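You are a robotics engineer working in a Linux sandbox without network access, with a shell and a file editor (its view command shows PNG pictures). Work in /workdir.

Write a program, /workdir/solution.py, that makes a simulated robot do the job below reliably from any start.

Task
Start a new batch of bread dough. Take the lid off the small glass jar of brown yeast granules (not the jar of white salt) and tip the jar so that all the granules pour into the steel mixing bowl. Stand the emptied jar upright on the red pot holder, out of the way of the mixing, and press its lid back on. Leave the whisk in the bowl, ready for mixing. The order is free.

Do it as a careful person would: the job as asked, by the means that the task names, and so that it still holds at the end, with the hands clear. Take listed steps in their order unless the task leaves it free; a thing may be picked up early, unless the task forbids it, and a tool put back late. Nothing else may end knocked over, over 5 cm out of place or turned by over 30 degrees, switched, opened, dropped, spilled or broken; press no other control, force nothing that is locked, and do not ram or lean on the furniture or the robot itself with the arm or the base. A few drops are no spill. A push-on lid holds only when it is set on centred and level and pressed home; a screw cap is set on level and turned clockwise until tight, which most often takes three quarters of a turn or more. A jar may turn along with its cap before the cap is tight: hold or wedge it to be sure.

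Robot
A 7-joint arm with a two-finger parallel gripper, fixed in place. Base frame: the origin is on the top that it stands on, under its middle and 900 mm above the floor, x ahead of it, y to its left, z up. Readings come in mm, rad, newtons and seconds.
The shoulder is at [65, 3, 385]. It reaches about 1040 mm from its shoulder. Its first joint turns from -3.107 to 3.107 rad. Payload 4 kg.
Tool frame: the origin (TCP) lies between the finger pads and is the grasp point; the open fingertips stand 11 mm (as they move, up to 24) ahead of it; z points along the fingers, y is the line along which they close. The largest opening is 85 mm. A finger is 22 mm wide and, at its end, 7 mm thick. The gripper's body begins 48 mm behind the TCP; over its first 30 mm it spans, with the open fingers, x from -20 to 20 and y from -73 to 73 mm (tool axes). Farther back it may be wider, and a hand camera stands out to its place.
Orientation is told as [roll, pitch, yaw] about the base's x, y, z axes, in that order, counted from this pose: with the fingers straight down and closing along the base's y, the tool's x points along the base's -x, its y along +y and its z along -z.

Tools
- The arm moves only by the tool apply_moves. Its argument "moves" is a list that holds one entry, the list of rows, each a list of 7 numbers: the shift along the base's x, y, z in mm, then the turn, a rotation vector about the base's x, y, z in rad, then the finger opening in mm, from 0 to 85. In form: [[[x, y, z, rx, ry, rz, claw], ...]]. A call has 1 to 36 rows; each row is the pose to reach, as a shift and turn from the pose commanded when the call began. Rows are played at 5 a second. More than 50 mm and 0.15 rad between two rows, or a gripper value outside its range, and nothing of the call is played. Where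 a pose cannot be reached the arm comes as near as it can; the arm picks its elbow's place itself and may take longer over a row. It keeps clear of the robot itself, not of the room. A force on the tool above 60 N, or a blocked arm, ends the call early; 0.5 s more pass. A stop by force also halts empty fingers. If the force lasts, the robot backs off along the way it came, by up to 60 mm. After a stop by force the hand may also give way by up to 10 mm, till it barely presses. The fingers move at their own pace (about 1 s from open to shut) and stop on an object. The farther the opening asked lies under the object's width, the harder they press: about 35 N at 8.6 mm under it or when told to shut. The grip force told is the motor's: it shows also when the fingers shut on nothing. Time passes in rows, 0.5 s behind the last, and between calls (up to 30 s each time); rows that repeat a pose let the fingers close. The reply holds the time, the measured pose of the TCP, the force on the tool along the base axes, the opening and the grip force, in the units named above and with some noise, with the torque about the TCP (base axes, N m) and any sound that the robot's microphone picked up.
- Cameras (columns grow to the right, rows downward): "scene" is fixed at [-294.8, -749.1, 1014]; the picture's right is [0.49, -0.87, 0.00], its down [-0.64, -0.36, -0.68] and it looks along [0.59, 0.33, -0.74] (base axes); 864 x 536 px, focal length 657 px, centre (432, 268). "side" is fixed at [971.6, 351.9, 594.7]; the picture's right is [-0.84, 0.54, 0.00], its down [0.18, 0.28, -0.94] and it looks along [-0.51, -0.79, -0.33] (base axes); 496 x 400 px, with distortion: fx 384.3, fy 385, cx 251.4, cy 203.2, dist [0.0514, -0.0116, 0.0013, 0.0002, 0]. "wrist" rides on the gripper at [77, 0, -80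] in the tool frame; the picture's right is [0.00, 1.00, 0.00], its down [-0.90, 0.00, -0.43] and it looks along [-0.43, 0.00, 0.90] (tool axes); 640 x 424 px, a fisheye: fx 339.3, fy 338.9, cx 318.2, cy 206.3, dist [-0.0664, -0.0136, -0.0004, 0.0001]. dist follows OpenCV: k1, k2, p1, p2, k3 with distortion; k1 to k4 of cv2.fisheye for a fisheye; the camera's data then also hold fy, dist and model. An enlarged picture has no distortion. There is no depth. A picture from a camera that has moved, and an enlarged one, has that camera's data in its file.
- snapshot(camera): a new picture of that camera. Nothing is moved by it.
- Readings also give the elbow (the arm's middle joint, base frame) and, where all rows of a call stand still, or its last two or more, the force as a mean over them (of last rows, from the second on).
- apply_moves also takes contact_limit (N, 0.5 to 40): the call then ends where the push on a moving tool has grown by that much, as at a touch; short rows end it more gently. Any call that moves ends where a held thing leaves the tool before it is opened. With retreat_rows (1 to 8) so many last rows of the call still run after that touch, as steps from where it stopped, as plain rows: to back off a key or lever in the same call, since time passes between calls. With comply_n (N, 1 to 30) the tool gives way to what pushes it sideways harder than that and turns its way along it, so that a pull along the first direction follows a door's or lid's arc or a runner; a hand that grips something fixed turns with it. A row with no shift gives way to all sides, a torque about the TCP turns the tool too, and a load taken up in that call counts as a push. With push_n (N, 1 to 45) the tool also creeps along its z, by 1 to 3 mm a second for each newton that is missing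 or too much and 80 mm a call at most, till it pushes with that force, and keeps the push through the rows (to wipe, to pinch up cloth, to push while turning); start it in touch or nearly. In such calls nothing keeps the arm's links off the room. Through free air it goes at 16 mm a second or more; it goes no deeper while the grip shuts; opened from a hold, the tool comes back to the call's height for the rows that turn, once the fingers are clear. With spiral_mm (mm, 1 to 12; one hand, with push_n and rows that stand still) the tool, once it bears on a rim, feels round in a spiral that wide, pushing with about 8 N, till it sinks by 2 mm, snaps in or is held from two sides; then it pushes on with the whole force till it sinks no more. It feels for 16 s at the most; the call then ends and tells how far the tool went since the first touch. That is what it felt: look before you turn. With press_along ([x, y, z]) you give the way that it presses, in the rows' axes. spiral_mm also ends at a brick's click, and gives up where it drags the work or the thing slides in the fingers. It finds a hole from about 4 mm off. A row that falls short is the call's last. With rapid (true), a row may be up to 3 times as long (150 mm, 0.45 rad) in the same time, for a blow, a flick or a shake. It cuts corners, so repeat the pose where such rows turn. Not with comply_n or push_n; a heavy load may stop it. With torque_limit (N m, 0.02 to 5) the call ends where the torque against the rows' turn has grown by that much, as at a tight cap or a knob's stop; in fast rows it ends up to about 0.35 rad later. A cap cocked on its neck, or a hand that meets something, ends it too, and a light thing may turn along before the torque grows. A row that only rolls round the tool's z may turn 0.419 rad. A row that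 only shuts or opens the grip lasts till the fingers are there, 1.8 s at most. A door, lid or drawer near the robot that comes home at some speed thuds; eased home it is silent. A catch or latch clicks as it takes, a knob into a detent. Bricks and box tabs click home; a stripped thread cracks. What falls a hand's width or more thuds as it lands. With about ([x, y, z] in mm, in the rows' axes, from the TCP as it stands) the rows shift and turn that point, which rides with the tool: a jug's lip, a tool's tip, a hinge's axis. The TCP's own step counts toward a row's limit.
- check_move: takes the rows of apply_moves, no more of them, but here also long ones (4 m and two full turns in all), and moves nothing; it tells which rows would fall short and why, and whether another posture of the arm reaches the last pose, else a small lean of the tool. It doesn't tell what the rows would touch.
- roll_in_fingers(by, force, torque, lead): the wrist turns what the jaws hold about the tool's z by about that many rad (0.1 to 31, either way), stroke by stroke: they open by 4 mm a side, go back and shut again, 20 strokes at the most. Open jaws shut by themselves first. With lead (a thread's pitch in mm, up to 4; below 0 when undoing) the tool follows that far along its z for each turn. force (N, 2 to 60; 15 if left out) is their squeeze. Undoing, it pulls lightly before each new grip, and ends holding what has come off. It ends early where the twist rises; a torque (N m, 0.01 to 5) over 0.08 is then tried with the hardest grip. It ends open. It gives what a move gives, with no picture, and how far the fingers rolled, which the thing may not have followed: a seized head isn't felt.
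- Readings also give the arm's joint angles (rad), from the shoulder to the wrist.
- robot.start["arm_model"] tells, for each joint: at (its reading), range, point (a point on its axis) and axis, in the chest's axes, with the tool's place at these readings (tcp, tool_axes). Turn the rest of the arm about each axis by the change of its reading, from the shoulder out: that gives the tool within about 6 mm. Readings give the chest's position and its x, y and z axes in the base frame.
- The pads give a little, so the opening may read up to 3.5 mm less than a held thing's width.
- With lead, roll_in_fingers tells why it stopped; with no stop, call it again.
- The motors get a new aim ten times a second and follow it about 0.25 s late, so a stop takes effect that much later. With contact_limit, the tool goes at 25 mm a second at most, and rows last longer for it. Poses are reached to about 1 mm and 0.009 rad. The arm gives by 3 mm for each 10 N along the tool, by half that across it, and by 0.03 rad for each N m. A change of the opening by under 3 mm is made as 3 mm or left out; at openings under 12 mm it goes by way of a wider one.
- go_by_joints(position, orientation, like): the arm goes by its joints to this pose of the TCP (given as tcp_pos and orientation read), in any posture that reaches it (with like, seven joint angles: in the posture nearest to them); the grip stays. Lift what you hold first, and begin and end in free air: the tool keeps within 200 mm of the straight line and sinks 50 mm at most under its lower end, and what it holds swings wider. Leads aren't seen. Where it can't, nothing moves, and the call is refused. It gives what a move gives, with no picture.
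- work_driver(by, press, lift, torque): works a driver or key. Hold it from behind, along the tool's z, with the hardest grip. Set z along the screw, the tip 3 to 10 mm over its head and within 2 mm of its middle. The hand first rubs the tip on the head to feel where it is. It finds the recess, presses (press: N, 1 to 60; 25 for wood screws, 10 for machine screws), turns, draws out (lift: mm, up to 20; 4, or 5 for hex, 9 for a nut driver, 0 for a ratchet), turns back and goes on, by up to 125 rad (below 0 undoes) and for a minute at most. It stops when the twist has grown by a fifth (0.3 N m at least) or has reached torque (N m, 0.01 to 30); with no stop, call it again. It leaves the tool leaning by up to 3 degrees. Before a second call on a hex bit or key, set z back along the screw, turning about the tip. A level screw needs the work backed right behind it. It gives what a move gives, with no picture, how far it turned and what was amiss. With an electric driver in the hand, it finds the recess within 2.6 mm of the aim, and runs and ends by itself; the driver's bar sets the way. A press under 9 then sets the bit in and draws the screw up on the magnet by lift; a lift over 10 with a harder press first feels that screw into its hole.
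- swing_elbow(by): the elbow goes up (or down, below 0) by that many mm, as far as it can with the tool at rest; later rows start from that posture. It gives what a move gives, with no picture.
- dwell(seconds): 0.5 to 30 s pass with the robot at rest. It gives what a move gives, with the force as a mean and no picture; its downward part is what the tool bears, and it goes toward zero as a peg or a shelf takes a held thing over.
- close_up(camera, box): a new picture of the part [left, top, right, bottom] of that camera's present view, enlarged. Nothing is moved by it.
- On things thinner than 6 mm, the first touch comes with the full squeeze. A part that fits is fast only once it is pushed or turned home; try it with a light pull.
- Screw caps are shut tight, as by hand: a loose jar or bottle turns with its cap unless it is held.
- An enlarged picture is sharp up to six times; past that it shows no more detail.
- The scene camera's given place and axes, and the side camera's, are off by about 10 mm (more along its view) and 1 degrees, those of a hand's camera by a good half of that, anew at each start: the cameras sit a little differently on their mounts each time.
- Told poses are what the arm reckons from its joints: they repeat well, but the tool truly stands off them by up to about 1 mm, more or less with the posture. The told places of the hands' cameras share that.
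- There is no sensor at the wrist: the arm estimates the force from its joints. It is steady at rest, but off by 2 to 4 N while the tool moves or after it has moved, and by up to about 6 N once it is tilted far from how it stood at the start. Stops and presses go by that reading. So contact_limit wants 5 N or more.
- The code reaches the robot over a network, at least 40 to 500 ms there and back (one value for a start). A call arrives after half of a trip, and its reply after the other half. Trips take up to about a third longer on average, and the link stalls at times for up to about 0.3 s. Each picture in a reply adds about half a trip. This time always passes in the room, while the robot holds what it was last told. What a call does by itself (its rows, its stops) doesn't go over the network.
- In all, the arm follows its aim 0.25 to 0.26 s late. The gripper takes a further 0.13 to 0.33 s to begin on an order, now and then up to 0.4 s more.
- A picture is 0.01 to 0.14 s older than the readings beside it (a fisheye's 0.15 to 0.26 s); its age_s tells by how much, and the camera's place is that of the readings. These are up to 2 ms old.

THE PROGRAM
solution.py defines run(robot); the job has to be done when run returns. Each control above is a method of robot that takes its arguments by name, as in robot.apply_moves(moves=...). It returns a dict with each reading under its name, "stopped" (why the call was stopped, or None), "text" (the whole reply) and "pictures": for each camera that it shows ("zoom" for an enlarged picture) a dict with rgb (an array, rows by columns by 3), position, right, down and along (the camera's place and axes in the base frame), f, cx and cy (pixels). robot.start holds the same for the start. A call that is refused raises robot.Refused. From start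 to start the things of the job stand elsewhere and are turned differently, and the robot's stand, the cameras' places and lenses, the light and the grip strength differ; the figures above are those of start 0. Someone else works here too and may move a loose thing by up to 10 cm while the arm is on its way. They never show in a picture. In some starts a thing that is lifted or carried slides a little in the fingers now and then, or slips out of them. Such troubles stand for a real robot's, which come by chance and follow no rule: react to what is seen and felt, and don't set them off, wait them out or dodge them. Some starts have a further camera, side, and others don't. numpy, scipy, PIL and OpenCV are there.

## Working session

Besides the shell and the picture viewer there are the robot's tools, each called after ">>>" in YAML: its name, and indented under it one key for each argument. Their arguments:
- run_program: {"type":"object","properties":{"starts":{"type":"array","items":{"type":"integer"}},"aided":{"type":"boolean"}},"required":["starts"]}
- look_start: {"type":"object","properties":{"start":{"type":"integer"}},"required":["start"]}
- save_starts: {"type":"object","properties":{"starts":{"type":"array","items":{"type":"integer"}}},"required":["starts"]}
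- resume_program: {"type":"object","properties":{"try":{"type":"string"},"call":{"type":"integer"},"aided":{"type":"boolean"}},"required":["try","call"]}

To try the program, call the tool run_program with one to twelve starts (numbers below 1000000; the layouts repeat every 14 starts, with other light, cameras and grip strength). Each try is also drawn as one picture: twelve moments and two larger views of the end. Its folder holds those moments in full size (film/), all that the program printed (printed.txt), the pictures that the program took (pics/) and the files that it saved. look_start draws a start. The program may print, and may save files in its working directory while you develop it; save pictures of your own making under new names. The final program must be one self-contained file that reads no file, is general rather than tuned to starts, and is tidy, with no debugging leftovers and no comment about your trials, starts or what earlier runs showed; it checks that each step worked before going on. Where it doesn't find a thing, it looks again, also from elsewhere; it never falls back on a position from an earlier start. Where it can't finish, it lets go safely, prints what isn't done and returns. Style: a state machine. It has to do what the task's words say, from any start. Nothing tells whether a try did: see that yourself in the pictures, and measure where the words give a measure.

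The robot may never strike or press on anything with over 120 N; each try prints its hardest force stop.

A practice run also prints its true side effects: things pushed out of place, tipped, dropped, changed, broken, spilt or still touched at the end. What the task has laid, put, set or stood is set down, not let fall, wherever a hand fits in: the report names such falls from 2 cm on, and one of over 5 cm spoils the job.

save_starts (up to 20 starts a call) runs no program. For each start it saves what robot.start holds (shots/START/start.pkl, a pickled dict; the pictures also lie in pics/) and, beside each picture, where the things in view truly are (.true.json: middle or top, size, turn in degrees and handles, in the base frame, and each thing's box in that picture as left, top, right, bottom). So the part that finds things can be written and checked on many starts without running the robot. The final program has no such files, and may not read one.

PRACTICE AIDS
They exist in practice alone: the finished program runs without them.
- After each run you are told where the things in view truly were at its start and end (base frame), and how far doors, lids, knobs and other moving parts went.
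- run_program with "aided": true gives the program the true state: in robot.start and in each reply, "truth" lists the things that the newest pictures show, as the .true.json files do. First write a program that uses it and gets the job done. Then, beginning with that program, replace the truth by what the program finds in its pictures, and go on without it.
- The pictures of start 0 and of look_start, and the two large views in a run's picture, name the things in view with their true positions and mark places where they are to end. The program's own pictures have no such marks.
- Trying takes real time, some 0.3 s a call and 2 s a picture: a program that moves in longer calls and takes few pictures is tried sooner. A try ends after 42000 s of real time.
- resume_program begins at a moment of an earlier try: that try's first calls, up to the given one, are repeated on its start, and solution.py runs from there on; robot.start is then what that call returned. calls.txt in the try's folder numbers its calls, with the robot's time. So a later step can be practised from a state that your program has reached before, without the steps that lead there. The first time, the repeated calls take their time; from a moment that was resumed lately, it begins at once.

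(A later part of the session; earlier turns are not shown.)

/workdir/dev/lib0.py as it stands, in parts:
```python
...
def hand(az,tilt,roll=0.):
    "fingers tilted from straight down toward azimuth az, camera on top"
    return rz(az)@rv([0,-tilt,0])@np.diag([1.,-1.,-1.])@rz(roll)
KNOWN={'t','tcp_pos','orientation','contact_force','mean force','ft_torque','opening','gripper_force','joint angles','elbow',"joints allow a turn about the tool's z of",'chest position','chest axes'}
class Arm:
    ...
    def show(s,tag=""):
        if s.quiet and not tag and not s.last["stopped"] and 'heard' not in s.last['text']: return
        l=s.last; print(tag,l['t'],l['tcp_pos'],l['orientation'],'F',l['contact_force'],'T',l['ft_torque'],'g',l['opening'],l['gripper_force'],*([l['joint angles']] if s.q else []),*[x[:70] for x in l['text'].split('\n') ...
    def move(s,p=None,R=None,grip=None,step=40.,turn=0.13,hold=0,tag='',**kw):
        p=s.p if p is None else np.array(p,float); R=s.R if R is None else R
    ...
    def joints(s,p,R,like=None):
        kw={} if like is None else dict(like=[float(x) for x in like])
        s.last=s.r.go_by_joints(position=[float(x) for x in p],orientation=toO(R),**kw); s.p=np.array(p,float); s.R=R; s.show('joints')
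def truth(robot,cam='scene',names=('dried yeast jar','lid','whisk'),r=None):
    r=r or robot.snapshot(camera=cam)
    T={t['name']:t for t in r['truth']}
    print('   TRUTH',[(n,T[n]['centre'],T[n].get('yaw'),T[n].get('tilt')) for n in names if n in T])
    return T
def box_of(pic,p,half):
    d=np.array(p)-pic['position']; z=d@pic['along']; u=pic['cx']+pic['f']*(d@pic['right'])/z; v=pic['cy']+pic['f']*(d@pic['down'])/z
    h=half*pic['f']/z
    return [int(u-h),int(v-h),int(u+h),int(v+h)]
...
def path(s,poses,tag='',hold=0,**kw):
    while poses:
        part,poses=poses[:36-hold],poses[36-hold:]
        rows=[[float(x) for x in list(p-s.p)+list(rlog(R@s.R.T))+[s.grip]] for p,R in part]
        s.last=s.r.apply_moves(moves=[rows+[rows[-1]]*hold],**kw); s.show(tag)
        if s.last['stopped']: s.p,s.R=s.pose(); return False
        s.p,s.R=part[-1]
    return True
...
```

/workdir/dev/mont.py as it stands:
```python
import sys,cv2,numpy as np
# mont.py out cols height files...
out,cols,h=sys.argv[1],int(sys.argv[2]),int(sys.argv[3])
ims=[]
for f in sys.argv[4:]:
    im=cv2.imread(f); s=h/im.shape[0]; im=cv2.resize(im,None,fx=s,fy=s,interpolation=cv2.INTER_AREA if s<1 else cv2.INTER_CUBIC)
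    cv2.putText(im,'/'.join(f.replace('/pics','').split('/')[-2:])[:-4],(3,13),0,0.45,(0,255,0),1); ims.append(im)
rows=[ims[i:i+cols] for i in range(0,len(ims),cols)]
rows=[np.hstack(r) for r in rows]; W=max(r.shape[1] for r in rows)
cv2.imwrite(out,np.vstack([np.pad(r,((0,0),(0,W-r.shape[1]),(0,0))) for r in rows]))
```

```bash
cd /workdir; python3 - <<'E'
s=open('dev/lib0.py').read()
s=s.replace('''if s.quiet and not tag and not s.last["stopped"]: return''','''if s.quiet and not tag and not s.last["stopped"] and 'heard' not in s.last['text']: return''')
s=s.replace("l['stopped'] or '',*[x for x in l['text'].split('\\n') if x.split(':')[0] not in KNOWN])","*[x[:70] for x in l['text'].split('\\n') if x.split(':')[0] not in KNOWN])")
open('dev/lib0.py','w').write(s)
E
cat > solution.py <<'E'
import sys,os,time
sys.path.insert(0,'/workdir/dev')
from lib0 import *
def run(robot):
    a=Arm(robot); a.quiet=True
    a.R=hand(0,0)
    j=np.array([750,0,0.])
    for tilt,dx in [(30,0),(40,0),(25,.2),(12,0)]:
        R=hand(0,np.radians(tilt)); g=j+[0,0,83]-12*R[:,2]
        a.move(g+[0,0,60],R,grip=85); a.move(g,step=15); a.move(grip=0,hold=2)
        log=[]
        for h in (50,60,70,80,90,100,110,120):
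            a.move(g+[dx*h,0,h],step=150,hold=2,rapid=True); log.append(h)
            if 'pop' in a.last['text']: break
            a.move(g+[0,0,5],step=30); a.move(g,step=3)
        print('RESULT',tilt,dx,log,'pop' in a.last['text'])
        T=truth(robot,'wrist',('dried yeast jar','lid'))
        c=np.array(T['dried yeast jar']['centre']); l=np.array(T['lid']['centre'])
        if 'pop' in a.last['text']:
            q=c+[0,0,40]-(l-a.p)
            a.move(q+[0,0,20],step=30); a.move(q,step=2,hold=1)
        a.move(grip=85,hold=2); j=c*[1,1,0]
        a.move(a.p+[0,0,40]); a.move(j+[0,0,130],hand(0,0),grip=0,hold=2); a.move(j+[0,0,115],step=3)
        for z in (110,107,104,101,98):
            a.move(j+[0,0,z],step=1,hold=1)
            if 'snap' in a.last['text']: break
        a.move(j+[0,0,140])
E
```

```text
(no output)
```

>>> resume_program:
  try: "runs/007_start5"
  call: 2
  aided: true

```text
start 5: the program ran to its end; ended at 168 s after 94 calls; force stops 0; side effects: none; picture: runs/015_start5/film.png
truly, at the start (base frame, mm): dried yeast jar middle [750.0, 0.0, 37.0], turned 180.0 degrees; steel mixing bowl middle [952.0, 34.0, 63.0], turned 171.0 degrees; pot holder middle [325.0, 9.0, 6.0], turned -132.0 degrees; whisk middle [795.0, -229.0, 27.0], turned 180.0 degrees
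truly, at the end (base frame, mm): dried yeast jar middle [747.0, -4.0, 37.0], turned 178.0 degrees; steel mixing bowl middle [952.0, 34.0, 63.0], turned 171.0 degrees; pot holder middle [325.0, 9.0, 6.0], turned -132.0 degrees; whisk middle [795.0, -229.0, 27.0], turned 180.0 degrees; lid middle [747.0, -4.0, 77.0], turned 179.0 degrees; kitchen scale tare button middle [986.0, -167.0, 19.0], slid to -0.0 (shut 0.0, open 2.0); middle bench cupboard drawer middle [500.0, -100.0, -121.0], slid to 0.0 (shut 0.0, open 475.0); kitchen scale middle [1045.0, -250.0, 9.0], turned -177.0 degrees; plastic dough tub middle [633.0, -418.0, 63.0], turned 73.0 degrees; dough ball middle [489.0, -351.0, 25.0]; top left bench unit drawer middle [1100.0, -100.0, -121.0], slid to 0.0 (shut 0.0, open 475.0)
truly, parts that move: kitchen scale tare button slides from 0 (shut) to 2 (open) mm: -0 at the start, -0 to -0 on the way, -0 at the end; middle bench cupboard drawer slides from 0 (shut) to 475 (open) mm: 0 at the start, 0 to 0 on the way, 0 at the end; top left bench unit drawer slides from 0 (shut) to 475 (open) mm: 0 at the start, 0 to 0 on the way, 0 at the end
 31.5 [744.1, -0.3, 173.9] [0.002, 0.525, -3.138] F [-1.1, -2.2, 0.0] T [0.23, -0.34, 0.05] g 70.0 23.9 heard: pop
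RESULT 30 0 [50, 60, 70, 80] True
   TRUTH [('dried yeast jar', [748.0, -2.0, 37.0], 180.0, 0), ('lid', [750.0, -1.0, 157.0], 180.0, 0)]
 50.6 [749.4, -2.1, 113.7] [0.002, 0.005, -3.138] F [-4.4, -0.1, 17.2] T [0.02, 0.32, -0.16] g 0.0 13.8 heard: snap
 68.4 [740.3, -1.9, 162.4] [-0.005, 0.696, -3.14] F [-1.1, -2.3, 1.4] T [0.25, -0.1, 0.0] g 70.0 23.7 heard: pop
RESULT 40 0 [50, 60, 70] True
   TRUTH [('dried yeast jar', [748.0, -2.0, 37.0], 179.0, 0), ('lid', [749.0, -2.0, 147.0], 180.0, 0)]
 88.3 [749.0, -1.8, 113.7] [0.0, 0.0, 3.14] F [-5.9, 0.0, 19.0] T [-0.1, 0.48, -0.05] g 0.0 14.1 heard: snap
 106.2 [756.3, -1.7, 163.1] [-0.001, 0.436, 3.14] F [0.6, -1.3, 0.3] T [0.08, 0.17, -0.03] g 70.0 23.6 heard: pop
RESULT 25 0.2 [50, 60, 70] True
   TRUTH [('dried yeast jar', [746.0, -3.0, 37.0], 179.0, 0), ('lid', [763.0, -2.0, 147.0], 180.0, 0)]
 125.6 [746.5, -3.2, 113.6] [0.002, 0.003, -3.14] F [-5.4, -0.8, 19.0] T [0.01, 0.21, -0.14] g 0.0 14.3 heard: snap
 147.0 [743.3, -3.1, 175.1] [0.001, 0.211, 3.141] F [0.8, -0.8, 0.2] T [0.13, 0.08, -0.08] g 70.0 23.9 heard: pop
RESULT 12 0 [50, 60, 70, 80] True
   TRUTH [('dried yeast jar', [746.0, -4.0, 37.0], 178.0, 0), ('lid', [747.0, -4.0, 159.0], 179.0, 0)]
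 166.8 [747.4, -4.6, 113.7] [0.0, 0.001, 3.14] F [-5.5, 0.2, 16.0] T [-0.04, 0.08, -0.04] g 0.0 14.7 heard: snap
```

```bash
cd /workdir; cat > dev/motion.py <<'E'
import numpy as np
from scipy.spatial.transform import Rotation

UP = np.array([0.0, 0.0, 1.0])
SHOULDER = np.array([60.0, 0.0, 385.0])
UPPER_ARM, FOREARM, HAND = 420.8, 314.3, 309.5
WRIST_NEAR, WRIST_FAR, WRIST_BEND = 245.0, 735.0, 2.04
OPEN = 85.0
ZERO_POSE = np.diag([-1.0, 1.0, -1.0])


def turn(vector):
    return Rotation.from_rotvec(vector).as_matrix()


def turn_between(R_from, R_to):
    return Rotation.from_matrix(R_to @ R_from.T).as_rotvec()


def wrap(angle):
    return (angle + np.pi) % (2 * np.pi) - np.pi


def heading(azimuth):
    return np.array([np.cos(azimuth), np.sin(azimuth), 0.0])


def at(xy, z):
    return np.array([xy[0], xy[1], z], float)


def polar(point):
    dx, dy = point[0] - SHOULDER[0], point[1] - SHOULDER[1]
    return np.hypot(dx, dy), np.arctan2(dy, dx)


def hand_axes(azimuth, tilt, roll=0.0):
    return (turn([0, 0, azimuth]) @ turn([0, -tilt, 0]) @ np.diag([1.0, -1.0, -1.0]) @ turn([0, 0, roll]))


def elbow_up(p, R):
    wrist = p - HAND * R[..., 2] - SHOULDER
    radius = np.hypot(wrist[..., 0], wrist[..., 1])
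    span = np.hypot(radius, wrist[..., 2])
    d = np.clip(span, 120.0, UPPER_ARM + FOREARM - 0.1)
    q1 = np.arctan2(wrist[..., 1], wrist[..., 0])
    q2 = np.arctan2(radius, wrist[..., 2]) - np.arccos((UPPER_ARM**2 + d * d - FOREARM**2) / (2 * UPPER_ARM * d))
    q4 = np.pi - np.arccos((UPPER_ARM**2 + FOREARM**2 - d * d) / (2 * UPPER_ARM * FOREARM))
    return q1, q2, q4, span


def reach_margin(p, R):
    q1, q2, q4, span = elbow_up(p, R)
    forearm = np.stack([np.sin(q2 + q4) * np.cos(q1), np.sin(q2 + q4) * np.sin(q1), np.cos(q2 + q4)], -1)
    bend = np.arccos(np.clip((forearm * R[..., 2]).sum(-1), -1, 1))
    return np.minimum(np.minimum(WRIST_FAR - span, span - WRIST_NEAR), (WRIST_BEND - bend) * 200)


def postures(p, R):
    q1, q2, q4, _ = elbow_up(p, R)
    rest = (turn([0, 0, q1]) @ turn([0, q2 + q4, 0])).T @ R @ np.diag([-1.0, -1.0, 1.0])
    a, b, c = Rotation.from_matrix(rest).as_euler("ZYZ", suppress_warnings=True) if False else Rotation.from_matrix(rest).as_euler("ZYZ")
    both = [np.array([q1, q2, 0, q4, -a, b, -c]), np.array([q1, q2, 0, q4, wrap(np.pi - a), -b, wrap(np.pi - c)])]
    return sorted(both, key=lambda q: abs(q[4]) + 0.6 * abs(q[6]))


def hand_spheres(opening):
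    h = opening / 2
    balls = [(0, s * y, z, r) for s in (1, -1)
             for y, z, r in ((h + 4, 10, 12), (h + 7, -12, 14), (0.55 * h + 29, -42, 20), (0.3 * h + 35, -66, 21))]
    balls += [(0, 0, -85, 42), (0, 0, -120, 42)] + [(0, 0, -z, 48) for z in (160, 200, 240, 280, 310)]
    balls += [(82, 0, -90, 24), (55, 0, -110, 15), (58, 25, -167, 28), (58, -25, -167, 28),
              (-45, 0, -98, 22), (-45, 0, -125, 22)]
    return np.array(balls, float)


def bowl_gap(centres, radii, bowl):
    rho = np.hypot(centres[..., 0] - bowl[0], centres[..., 1] - bowl[1])
    z = centres[..., 2]
    rim = np.hypot(rho - 125, z - 121) - 5
    wall = np.where(z < 121, np.abs(np.hypot(rho, z - 110) - 121), 1e3)
    return np.minimum(np.minimum(rim, wall), z - 4) - radii


def line(p0, R0, p1, R1, step=40.0, angle=0.12):
    spin = turn_between(R0, R1)
    n = max(1, int(np.ceil(max(np.linalg.norm(p1 - p0) / step, np.linalg.norm(spin) / angle))))
    return [(p0 + (p1 - p0) * i / n, turn(spin * i / n) @ R0) for i in range(1, n + 1)]


def through(poses, step=40.0, angle=0.12):
    return [pose for a, b in zip(poses, poses[1:]) for pose in line(*a, *b, step, angle)]


def plan_pour(bowl, jar_in_hand, grip_tilt, side):
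    """jar_in_hand: 4x4-like (origin of the jar's foot, axes) in the tool frame"""
    foot, axes = jar_in_hand
    radius, azimuth = polar(bowl)
    ring = np.array([heading(a) for a in np.linspace(0, 2 * np.pi, 24, endpoint=False)]) * 35
    mouth = foot + (ring + 74 * UP) @ axes.T
    jar = np.vstack([mouth, foot + ring @ axes.T])
    balls = np.vstack([hand_spheres(70), np.c_[jar, np.zeros(len(jar))]])
    for back in range(0, 80, 5):
        poses = []
        for roll in np.radians(np.arange(0, 166, 3)):
            R = hand_axes(azimuth, np.interp(roll, [0, 1.2], [grip_tilt, np.radians(80)]), side * roll)
            axis = R @ axes[:, 2]
            across = R @ [0, 1, 0] * 0 + np.cross(UP, heading(azimuth)) * np.sign(np.cross(UP, heading(azimuth)) @ (hand_axes(azimuth, 1.4, side * 1.5) @ axes[:, 2]))
            rim = mouth @ R.T
            weight = np.exp(-(rim[:, 2] - rim[:, 2].min()) / 4 + (rim @ across) / 40)
            lip = weight @ rim / weight.sum()
            p = at(bowl, 0) - back * heading(azimuth) - 10 * across - lip
            z = np.arange(330.0, 60.0, -2.0)
            gap = bowl_gap(at(p, 0) + balls[:, :3] @ R.T + z[:, None, None] * UP, balls[:, 3], bowl).min(1)
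            blocked = np.flatnonzero(gap < 16)
            p[2] = max(z[blocked[0] - 1] if len(blocked) else z[-1], 105 - lip[2])
            poses.append((p, R, p + lip, np.degrees(np.arccos(axis[2])), np.degrees(roll)))
        if min(reach_margin(p, R) for p, R, *_ in poses) > 12:
            return poses, back
E
cat > /tmp/t.py <<'E'
import sys; sys.path.insert(0,'/workdir/dev')
from motion import *
np.set_printoptions(precision=0,suppress=True)
t=np.radians(60); R=hand_axes(0,t); p=np.array([0,0,44])-4*R[:,2]
for b in ([850,0],[1070,0]):
    P,back=plan_pour(np.array(b),(-R.T@p,R.T),t,1); print('back',back)
    for x in P[::4]: print(round(x[4]),round(x[3]),x[0],x[2],round(reach_margin(x[0],x[1])))
E
python3 /tmp/t.py
```

```text
back 0/workdir/dev/motion.py:117: RuntimeWarning: invalid value encountered in arccos
  poses.append((p, R, p + lip, np.degrees(np.arccos(axis[2])), np.degrees(roll)))
Traceback (most recent call last):
  File "/tmp/t.py", line 7, in <module>
    for x in P[::4]: print(round(x[4]),round(x[3]),x[0],x[2],round(reach_margin(x[0],x[1])))
                                       ~~~~~^^^^^^
ValueError: cannot convert float NaN to integer
```

```bash
cd /workdir; sed -i 's/np.degrees(np.arccos(axis\[2\]))/np.degrees(np.arccos(min(1,axis[2])))/' dev/motion.py; python3 /tmp/t.py
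```

```text
back 0
0 0 [847.  24. 154.] [850.  10. 182.] 210
12 11 [855.  41. 160.] [850.  10. 183.] 208
24 23 [860.  47. 164.] [850.  10. 179.] 209
36 34 [862.  50. 166.] [850.  10. 172.] 209
48 46 [864.  50. 166.] [850.  10. 163.] 209
60 58 [864.  49. 166.] [850.  10. 153.] 208
72 69 [863.  46. 164.] [850.  10. 143.] 194
84 80 [862.  42. 164.] [850.  10. 136.] 192
96 90 [860.  37. 164.] [850.  10. 130.] 191
108 100 [858.  31. 168.] [850.  10. 130.] 190
120 110 [855.  25. 186.] [850.  10. 144.] 192
132 119 [851.  20. 200.] [850.  10. 156.] 194
144 127 [848.  15. 214.] [850.  10. 170.] 195
156 134 [844.  13. 222.] [850.  10. 178.] 195
back 25
0 0 [1042.   24.  152.] [1045.   10.  180.] 17
12 11 [1050.   41.  158.] [1045.   10.  181.] 16
24 23 [1055.   47.  162.] [1045.   10.  177.] 17
36 34 [1057.   50.  164.] [1045.   10.  170.] 18
48 46 [1059.   50.  164.] [1045.   10.  161.] 19
60 58 [1059.   49.  164.] [1045.   10.  151.] 19
72 69 [1058.   46.  176.] [1045.   10.  155.] 23
84 80 [1057.   42.  184.] [1045.   10.  156.] 26
96 90 [1055.   37.  186.] [1045.   10.  152.] 29
108 100 [1053.   31.  188.] [1045.   10.  150.] 32
120 110 [1050.   25.  192.] [1045.   10.  150.] 36
132 119 [1046.   20.  206.] [1045.   10.  162.] 42
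144 127 [1043.   15.  216.] [1045.   10.  172.] 47
156 134 [1039.   13.  224.] [1045.   10.  180.] 52
```

```bash
cd /workdir; cat > solution.py <<'E'
import sys,os,time
sys.path.insert(0,'/workdir/dev')
from lib0 import *
from motion import *
def run(robot):
    a=Arm(robot); a.quiet=True; a.q=True
    T={t['name']:t for t in robot.start['truth']}
    j=at(T['dried yeast jar']['centre'],0); b=at(T['steel mixing bowl']['centre'],0); pad=at(T['pot holder']['centre'],0)
    r,az=polar(j)
    def jump(p,R): a.joints(p,R,postures(p,R)[0])
    def down(c,h,az,tilt):
        R=hand_axes(az,tilt); return at(c,h)-R@[77,0,-80],R
    tilt=np.clip(np.arcsin((r-530)/HAND),0.3,0.55)
    R=hand_axes(az,tilt); g=j+[0,0,83]-12*R[:,2]
    jump(g+[0,0,200],R); a.move(g+[0,0,50]); a.move(g,step=12); a.move(grip=0,hold=2)
    a.move(g+[0,0,100],step=150,hold=2,rapid=True)
    L=j+95*heading(az-1.3); gl=L+[0,0,19]-12*R[:,2]
    a.move(gl+[0,0,150]); a.move(gl+[0,0,12]); a.move(gl-[0,0,5],step=3,contact_limit=6); a.move(grip=85,hold=1); a.move(a.p+[0,0,150])
    a.move(*down(j,260,az,0.3)); T=truth(robot,'wrist'); robot.close_up(camera='wrist',box=[240,70,400,230]); j=at(T['dried yeast jar']['centre'],0); L=at(T['lid']['centre'],0)
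    t=np.radians(60); R=hand_axes(az,t); g=j+[0,0,44]-4*R[:,2]
    jump(g+[0,0,160],R); a.move(g+[0,0,70]-20*heading(az)); a.move(g,step=12); a.move(grip=0,hold=2,tag='grip')
    inhand=(R.T@(j-g),R.T)
    P,back=plan_pour(b,inhand,t,1); P=[x[:2] for x in P]
    a.move(at(g,205)); a.move(at(P[0][0],205),P[0][1],step=25,tag='over'); 
    robot.snapshot(camera='wrist')
    a.move(*P[0],step=15)
    s=robot.snapshot(camera='side')['pictures']['side']
    for k in (0,20,28,36,44):
        a.path(P[k+1:{0:21,20:29,28:37,36:45,44:99}[k]],tag=f'pour {k}')
        robot.snapshot(camera='wrist'); robot.close_up(camera='side',box=box_of(s,b+[-30,0,130],190))
    a.path(P[::-2]+[P[0]],tag='back'); a.move(at(a.p,205)); robot.snapshot(camera='wrist')
    rp,ap=polar(pad); spot=pad+max(0,262-rp)*heading(ap); rp=max(rp,262)
    d=np.arccos(np.clip((rp**2+268**2-360**2)/(2*rp*268),-1,1))
    R=hand_axes(ap-d,t); g=spot+[0,0,12]-R@inhand[0]
    a.move(at(j,205),hand_axes(az,t),tag='mid'); a.move(at(g,205),R,tag='pad'); a.move(g+[0,0,15]); robot.snapshot(camera='wrist'); a.move(g-[0,0,6],step=3,contact_limit=6)
    a.move(grip=85,hold=2); a.move(a.p+[0,0,70]-15*heading(ap-d),step=12); a.move(a.p+[0,0,120]); T=truth(robot,'wrist')
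    r,az=polar(L); R=hand_axes(az,0); g=L+[0,0,31]
    jump(g+[0,0,220],R); a.move(g+[0,0,40]); a.move(g,step=12); a.move(grip=0,hold=2); a.move(g+[0,0,200])
    p,R=down(spot,310,ap+np.pi/2,0); a.move(p,R,tag='look'); T=truth(robot,'wrist'); robot.close_up(camera='wrist',box=[250,0,390,140])
    j=at(T['dried yeast jar']['centre'],0)
    a.move(j+[0,0,170]); a.move(j+[0,0,125],hold=1); robot.snapshot(camera='wrist'); a.move(j+[0,0,100],step=3,contact_limit=8)
    a.move(grip=85,hold=2); a.move(j+[0,0,145]); a.move(grip=0,hold=2); a.move(j+[0,0,110],step=3,contact_limit=28); a.move(j+[0,0,250]); truth(robot,'wrist')
E
```

```text
(no output)
```

>>> run_program:
  starts: [7,2]
  aided: true

```text
start 7: the program crashed; ended at 85 s after 50 calls; force stops 1, the hardest at 60 N; side effects: mixing bowl was pushed out of place; picture: runs/016_start7/film.png
truly, at the start (base frame, mm): dried yeast jar middle [750.0, 0.0, 37.0], turned 180.0 degrees; steel mixing bowl middle [1053.0, 31.0, 63.0], turned -83.0 degrees; pot holder middle [449.0, 15.0, 6.0], turned 78.0 degrees; whisk middle [795.0, -229.0, 27.0], turned 180.0 degrees; lid middle [750.0, 0.0, 77.0], turned 180.0 degrees
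truly, at the end (base frame, mm): dried yeast jar middle [455.0, 3.0, 47.0], turned 118.0 degrees; steel mixing bowl middle [962.0, 38.0, 63.0], turned -56.0 degrees; pot holder middle [449.0, 15.0, 6.0], turned 78.0 degrees; whisk middle [795.0, -229.0, 27.0], turned 180.0 degrees; middle bench cupboard drawer middle [500.0, -100.0, -121.0], slid to 0.0 (shut 0.0, open 475.0); lid middle [778.0, -85.0, 13.0], turned 180.0 degrees; dough ball middle [431.0, -347.0, 28.0]; dough ball middle [489.0, -351.0, 25.0]
truly, parts that move: kitchen scale tare button slides from 0 (shut) to 2 (open) mm: -0 at the start, -0 to -0 on the way, -0 at the end; middle bench cupboard drawer slides from 0 (shut) to 475 (open) mm: 0 at the start, 0 to 0 on the way, 0 at the end; top left bench unit drawer slides from 0 (shut) to 475 (open) mm: 0 at the start, 0 to 0 on the way, 0 at the end; dial turns from 0 (shut) to 355 (open) degrees: 0 at the start, 0 to 0 on the way, 0 at the end; second left bench unit drawer slides from 0 (shut) to 475 (open) mm: 0 at the start, 0 to 0 on the way, 0 at the end
7.8] [-0.999, -1.258, 1.054] F [0.1, 0.2, -4.8] T [0.25, -0.42, 0.01] g 68.1 41.9 [-0.215, 1.588, -1.004, 0.749, 0.009, -0.459, -1.857] stops so far: 2, the hardest at 60 N
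back 66.5 [1036.2, 53.8, 125.1] [-0.007, 1.024, -3.113] F [0.9, 0.5, -3.5] T [0.11, 0.12, -0.06] g 68.1 41.5 [0.08, 1.532, 0.11, 0.412, -0.138, 0.176, 0.017] stops so far: 2, the hardest at 60 N
 68.1 [1022.7, 52.6, 120.7] [0.01, 0.96, -3.098] F [-5.4, -0.4, 3.4] T [0.31, 0.73, -0.02] g 68.1 42.7 [0.086, 1.492, 0.117, 0.464, -0.131, 0.229, 0.012] stops so far: 3, the hardest at 60 N stopped in row 2: the arm was blocked; the commanded pose is now the m
mid 71.5 [742.8, -0.3, 206.4] [-0.004, 1.051, 3.136] F [0.0, 0.8, -4.6] T [-0.08, -0.34, -0.03] g 68.1 42.1 [-0.033, 0.86, -0.044, 1.972, -0.023, -0.744, 0.045] stops so far: 3, the hardest at 60 N
pad 74.9 [448.5, 18.0, 207.6] [-0.005, 1.056, 2.07] F [1.5, -1.5, -6.8] T [-0.55, -0.05, -0.06] g 68.1 41.9 [0.707, 0.831, -0.091, 2.147, -1.897, -1.169, 0.152] stops so far: 3, the hardest at 60 N
 78.6 [448.2, 17.1, 64.2] [-0.007, 1.054, 2.07] F [-0.3, -0.3, -2.6] T [-0.4, -0.1, 0.05] g 68.1 41.7 [0.747, 1.222, -0.033, 2.03, -1.761, -1.061, -0.134] stops so far: 3, the hardest at 60 N stopped in row 6: the force on the tool changed by as much as was aske
   TRUTH [('dried yeast jar', [455.0, 3.0, 47.0], 118.0, 1), ('lid', [778.0, -85.0, 13.0], 180.0, 0), ('whisk', [795.0, -229.0, 27.0], 180.0, 0)]
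Traceback (most recent call last):
  File "solution.py", line 38, in run
    jump(g+[0,0,220],R); a.move(g+[0,0,40]); a.move(g,step=12); a.move(grip=0,hold=2); a.move(g+[0,0,200])
    ~~~~^^^^^^^^^^^^^^^
  File "solution.py", line 10, in jump
    def jump(p,R): a.joints(p,R,postures(p,R)[0])
                   ~~~~~~~~^^^^^^^^^^^^^^^^^^^^^^
  File "/workdir/dev/lib0.py", line 40, in joints
    s.last=s.r.go_by_joints(position=[float(x) for x in p],orientation=toO(R),**kw); s.p=np.array(p,float); s.R=R; s.show('joints')
           ~~~~~~~~~~~~~~~~^^^^^^^^^^^^^^^^^^^^^^^^^^^^^^^^^^^^^^^^^^^^^^^^^^^^^^^^
Refused: it found no way there; nothing moved

start 2: the program ran to its end; ended at 118 s after 67 calls; force stops 0; side effects: none; picture: runs/016_start2/film.png
truly, at the start (base frame, mm): dried yeast jar middle [700.0, 0.0, 37.0], turned 180.0 degrees; steel mixing bowl middle [992.0, 42.0, 63.0], turned -101.0 degrees; pot holder middle [293.0, -5.0, 6.0], turned -93.0 degrees; whisk middle [745.0, -230.0, 27.0], turned 180.0 degrees
truly, at the end (base frame, mm): dried yeast jar middle [321.0, -13.0, 48.0], turned 93.0 degrees; steel mixing bowl middle [992.0, 42.0, 63.0], turned -101.0 degrees; pot holder middle [293.0, -5.0, 6.0], turned -93.0 degrees; whisk middle [745.0, -230.0, 27.0], turned 180.0 degrees; lid middle [321.0, -12.0, 88.0], turned -81.0 degrees; middle bench cupboard drawer middle [450.0, -100.0, -121.0], slid to 0.0 (shut 0.0, open 475.0); dough ball middle [381.0, -347.0, 28.0]; dough ball middle [439.0, -351.0, 25.0]; glass baking dish middle [375.0, -381.0, 32.0], turned 83.0 degrees; dough ball middle [321.0, -402.0, 28.0]
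truly, parts that move: kitchen scale tare button slides from 0 (shut) to 2 (open) mm: -0 at the start, -0 to -0 on the way, -0 at the end; middle bench cupboard drawer slides from 0 (shut) to 475 (open) mm: 0 at the start, 0 to 0 on the way, 0 at the end; top left bench unit drawer slides from 0 (shut) to 475 (open) mm: 0 at the start, 0 to 0 on the way, 0 at the end; dial turns from 0 (shut) to 355 (open) degrees: 0 at the start, 0 to 0 on the way, 0 at the end
163.2] [-1.394, 0.107, 1.636] F [1.0, -0.1, -5.1] T [-0.14, 0.01, 0.4] g 68.4 41.8 [-0.11, 1.531, -0.611, 0.89, 0.005, -0.625, -0.846]
pour 28 50.2 [997.7, 72.9, 167.5] [-1.387, -0.311, 1.557] F [0.6, 1.9, -5.8] T [-0.04, -0.35, 0.11] g 68.4 42.5 [-0.188, 1.569, -0.799, 0.923, 0.054, -0.635, -1.105]
pour 36 52.7 [992.4, 60.9, 199.8] [-1.335, -0.721, 1.461] F [0.1, 0.1, -5.6] T [-0.08, -0.26, 0.48] g 68.4 41.8 [-0.276, 1.564, -0.986, 1.0, 0.035, -0.63, -1.318]
pour 44 56.0 [983.4, 54.6, 227.7] [-0.978, -1.254, 1.047] F [0.4, 0.3, -4.8] T [0.08, -0.06, 0.31] g 67.9 42.0 [-0.356, 1.614, -1.237, 1.075, -0.002, -0.654, -1.595]
back 62.6 [987.6, 65.4, 154.2] [-0.002, 1.047, -3.1] F [0.0, 0.0, -4.5] T [0.01, 0.13, 0.33] g 67.9 41.6 [0.099, 1.311, 0.056, 0.885, -0.075, -0.099, 0.007]
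mid 67.8 [687.8, 0.7, 204.9] [0.002, 1.051, -3.14] F [0.2, -0.2, -2.4] T [0.06, 0.12, 0.34] g 67.9 41.8 [0.002, 0.827, 0.003, 2.155, 0.002, -0.892, -0.003]
pad 71.9 [321.3, -2.2, 205.2] [0.004, 1.043, 1.634] F [3.7, 0.4, -0.5] T [0.02, 0.18, -0.46] g 67.9 42.1 [0.702, 0.834, -0.164, 2.147, -2.332, -1.246, 0.044]
 76.0 [321.9, -2.6, 61.4] [0.005, 1.045, 1.632] F [3.2, 1.6, 2.4] T [0.11, 0.28, -0.26] g 67.9 41.7 [0.744, 1.227, -0.096, 2.025, -2.213, -1.047, -0.161] stopped in row 6: the force on the tool changed by as much as was aske
   TRUTH [('dried yeast jar', [321.0, -12.0, 48.0], 93.0, 1), ('whisk', [745.0, -230.0, 27.0], 180.0, 0)]
joints 92.2 [730.5, -94.1, 250.8] [0.004, 0.0, 2.998] F [0.9, -0.6, -0.1] T [0.2, 0.13, 0.12] g 85.3 0.0 [-0.127, 1.047, 0.044, 0.635, -0.033, 1.461, 0.009]
look 102.2 [320.9, -82.9, 229.9] [0.002, 0.0, -1.59] F [1.2, -0.3, 0.3] T [-0.02, 0.2, 0.1] g 68.7 39.5 [-0.738, 0.26, -0.506, 2.292, 0.213, 0.63, 1.625]
   TRUTH [('dried yeast jar', [321.0, -12.0, 48.0], 93.0, 1), ('lid', [320.0, -82.0, 211.0], -81.0, 0), ('whisk', [745.0, -230.0, 27.0], 180.0, 0)]
 108.1 [321.7, -12.2, 108.1] [0.0, -0.002, -1.592] F [0.5, 0.2, 3.8] T [-0.07, 0.3, 0.1] g 68.7 39.9 [-0.108, 0.607, -0.075, 2.463, 0.553, 0.086, 1.044] stopped in row 9: the force on the tool changed by as much as was aske
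 116.8 [320.2, -11.7, 124.3] [0.005, -0.009, -1.592] F [0.2, -1.0, 2.9] T [0.16, 0.16, 0.08] g 0.0 32.6 [-0.143, 0.55, -0.136, 2.463, 0.553, 0.152, 1.028] heard: snap stopped in row 11: the force on the tool changed by as much as was ask
   TRUTH [('dried yeast jar', [321.0, -13.0, 48.0], 93.0, 1), ('lid', [321.0, -12.0, 88.0], -81.0, 1), ('whisk', [745.0, -230.0, 27.0], 180.0, 0)]
```

```bash
cd /workdir; head -12 runs/016_start7/printed.txt | cut -c1-330; python3 dev/mont.py /tmp/m.png 5 330 $(ls runs/016_start7/pics/*zoom.png | sed -n 2,6p) $(ls runs/016_start2/pics/*zoom.png | sed -n 2,6p)
```

```text
joints 7.7 [742.9, 0.2, 293.1] [0.002, 0.543, -3.136] F [0.8, 1.3, -0.3] T [-0.23, 0.17, -0.03] g 85.1 0.1 [-0.003, 0.648, 0.0, 1.464, -0.005, 0.487, 0.012]
 14.0 [743.8, 0.0, 193.7] [0.002, 0.544, -3.14] F [0.1, 0.0, -1.4] T [0.14, -0.1, -0.05] g 69.9 42.4 [0.002, 0.794, 0.005, 1.559, -0.01, 0.244, 0.01] heard: pop
 16.9 [770.8, -91.4, 56.2] [0.002, 0.543, -3.142] F [-0.1, -0.3, 1.3] T [-0.06, 0.14, 0.03] g 69.9 42.2 [-0.234, 1.107, -0.122, 1.415, 0.028, 0.089, 0.182] stops so far: 1, the hardest at 60 N stopped in row 4: the force on the tool passed its limit at 60 N (the 
 18.4 [771.0, -91.2, 55.7] [-0.01, 0.544, 3.14] F [0.3, 0.3, -0.3] T [-0.02, -0.06, -0.06] g 69.9 42.4 [-0.25, 1.11, -0.141, 1.414, 0.033, 0.091, 0.19] stops so far: 1, the hardest at 60 N stopped in row 4: the force on the tool changed by as much as was aske
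   TRUTH [('dried yeast jar', [741.0, 0.0, 37.0], -180.0, 0), ('lid', [778.0, -85.0, 13.0], 180.0, 0), ('whisk', [795.0, -229.0, 27.0], 180.0, 0)]
joints 27.8 [737.7, 0.1, 206.0] [0.006, 1.047, -3.138] F [1.4, -1.3, -3.1] T [0.08, -0.23, 0.14] g 85.1 0.1 [0.009, 0.853, 0.016, 1.99, 0.007, -0.747, -0.012] stops so far: 1, the hardest at 60 N
grip 33.0 [737.0, -0.0, 45.9] [0.004, 1.047, -3.138] F [0.1, 0.6, -0.7] T [0.03, -0.15, -0.14] g 68.5 41.5 [0.012, 1.257, 0.019, 1.857, 0.003, -1.019, -0.019] stops so far: 1, the hardest at 60 N
over 39.0 [1043.8, 54.6, 202.9] [-0.003, 1.04, -3.112] F [-0.8, 1.2, -4.2] T [-0.14, -0.17, -0.09] g 68.1 42.4 [0.077, 1.422, 0.087, 0.429, -0.068, 0.251, -0.026] stops so far: 1, the hardest at 60 N
 41.2 [1036.6, 54.4, 124.8] [-0.002, 1.011, -3.11] F [0.7, 0.6, -3.5] T [0.12, -0.04, -0.08] g 68.1 42.1 [0.077, 1.539, 0.093, 0.382, -0.07, 0.211, -0.033] stops so far: 2, the hardest at 60 N stopped in row 4: the arm was blocked (hand on something outside); the
pour 0 46.1 [1057.7, 79.5, 155.5] [-1.311, 0.511, 1.735] F [1.4, 0.3, -2.8] T [-0.07, -0.07, -0.11] g 68.1 41.8 [0.079, 1.611, -0.094, 0.438, -0.236, -0.264, -0.735] stops so far: 2, the hardest at 60 N
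pour 20 48.9 [1053.7, 72.5, 148.7] [-1.384, 0.105, 1.63] F [1.7, 1.1, -6.2] T [0.05, -0.51, -0.36] g 68.1 42.1 [0.019, 1.642, -0.335, 0.463, -0.056, -0.349, -1.075] stops so far: 2, the hardest at 60 N
pour 28 51.7 [1052.0, 61.1, 162.0] [-1.388, -0.312, 1.553] F [1.1, 0.0, -4.3] T [0.18, -0.16, 0.08] g 68.1 42.0 [-0.044, 1.632, -0.541, 0.518, 0.031, -0.38, -1.365] stops so far: 2, the hardest at 60 N
```

View /tmp/m.png

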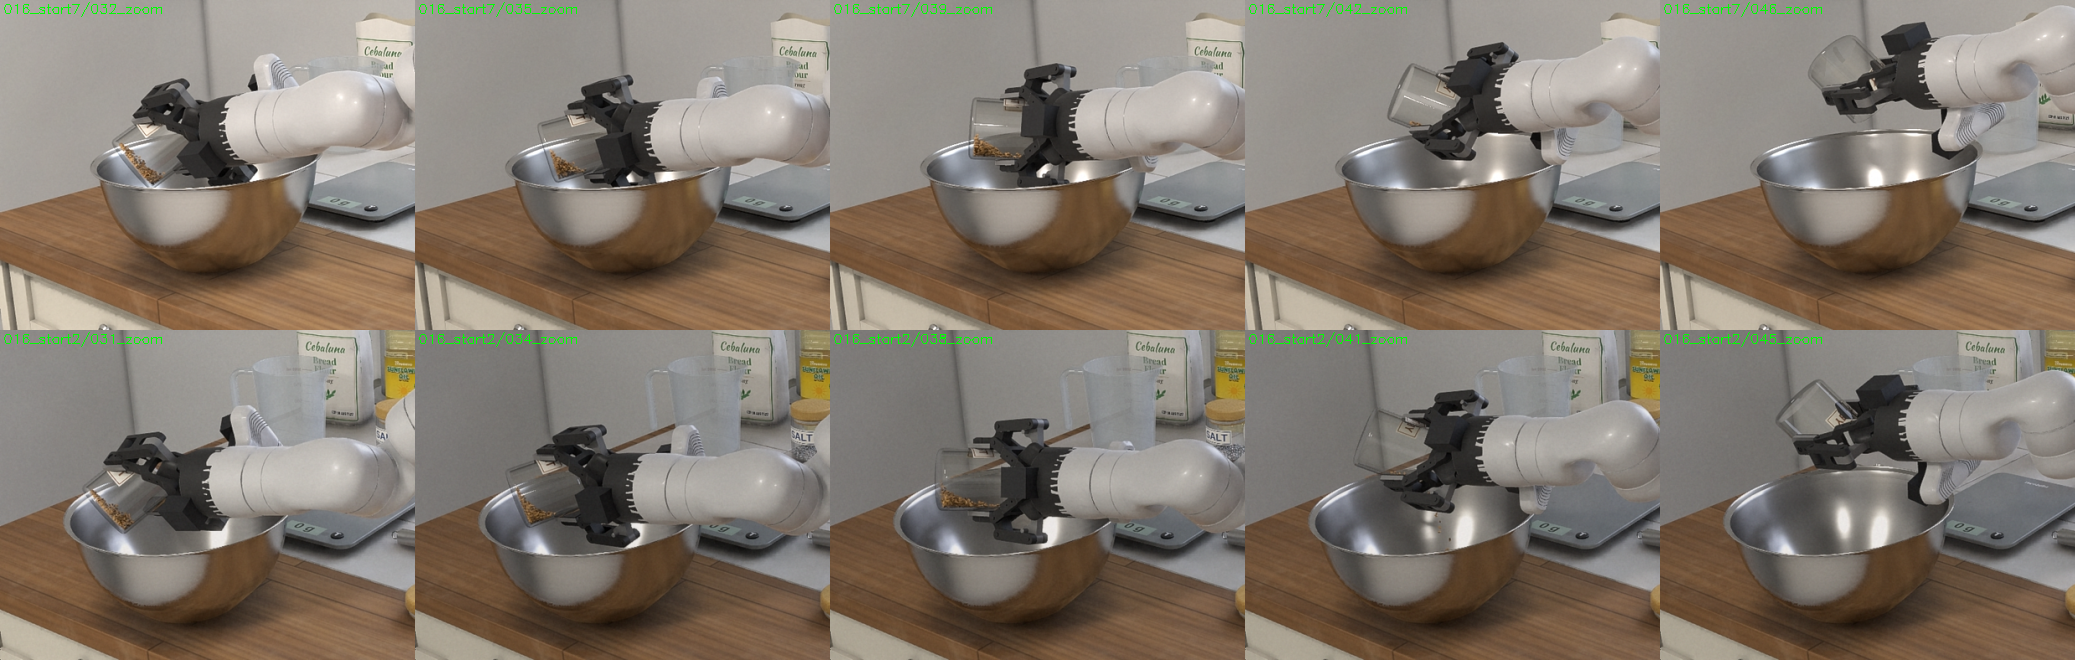

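```bash
cd /workdir; grep -n "" runs/016_start7/calls.txt | sed -n 15,22p; cat > solution.py <<'E'
import sys,os,time
sys.path.insert(0,'/workdir/dev')
from lib0 import *
from motion import *
def moment(p,R):
    q1,q2,q4,_=elbow_up(p,R); return 2.315*np.sin(q2)+1.106*np.sin(q2+q4)+.453*(R[:,2]@heading(q1))
def run(robot):
    a=Arm(robot); a.quiet=True; a.q=True; a.grip=0
    a.move(at(a.p,260)); R=hand_axes(0,np.radians(78))
    for r in (900,930,945,955,965,975,985,995):
        a.move(np.array([60+r,0,260.]),R,step=20); e=[]
        for z,st in ((230,5),(260,5),(230,15),(260,15)):
            a.move(np.array([60+r,0,z]),step=st); e.append(round(a.last['tcp_pos'][2]-z,1))
        print(r,round(moment(a.p,R),3),e,a.last['joint angles'],a.last['contact_force'])
        if abs(e[-1])>8 or a.last['stopped']: break
    a.move(np.array([800,0,260.]),step=20)
E
```

```text
15:15 29.1 s apply_moves
16:16 31.2 s apply_moves
17:17 33.0 s apply_moves
18:18 34.8 s apply_moves
19:19 39.0 s apply_moves
20:20 39.2 s snapshot
21:21 41.2 s apply_moves
22:22 41.4 s snapshot
```

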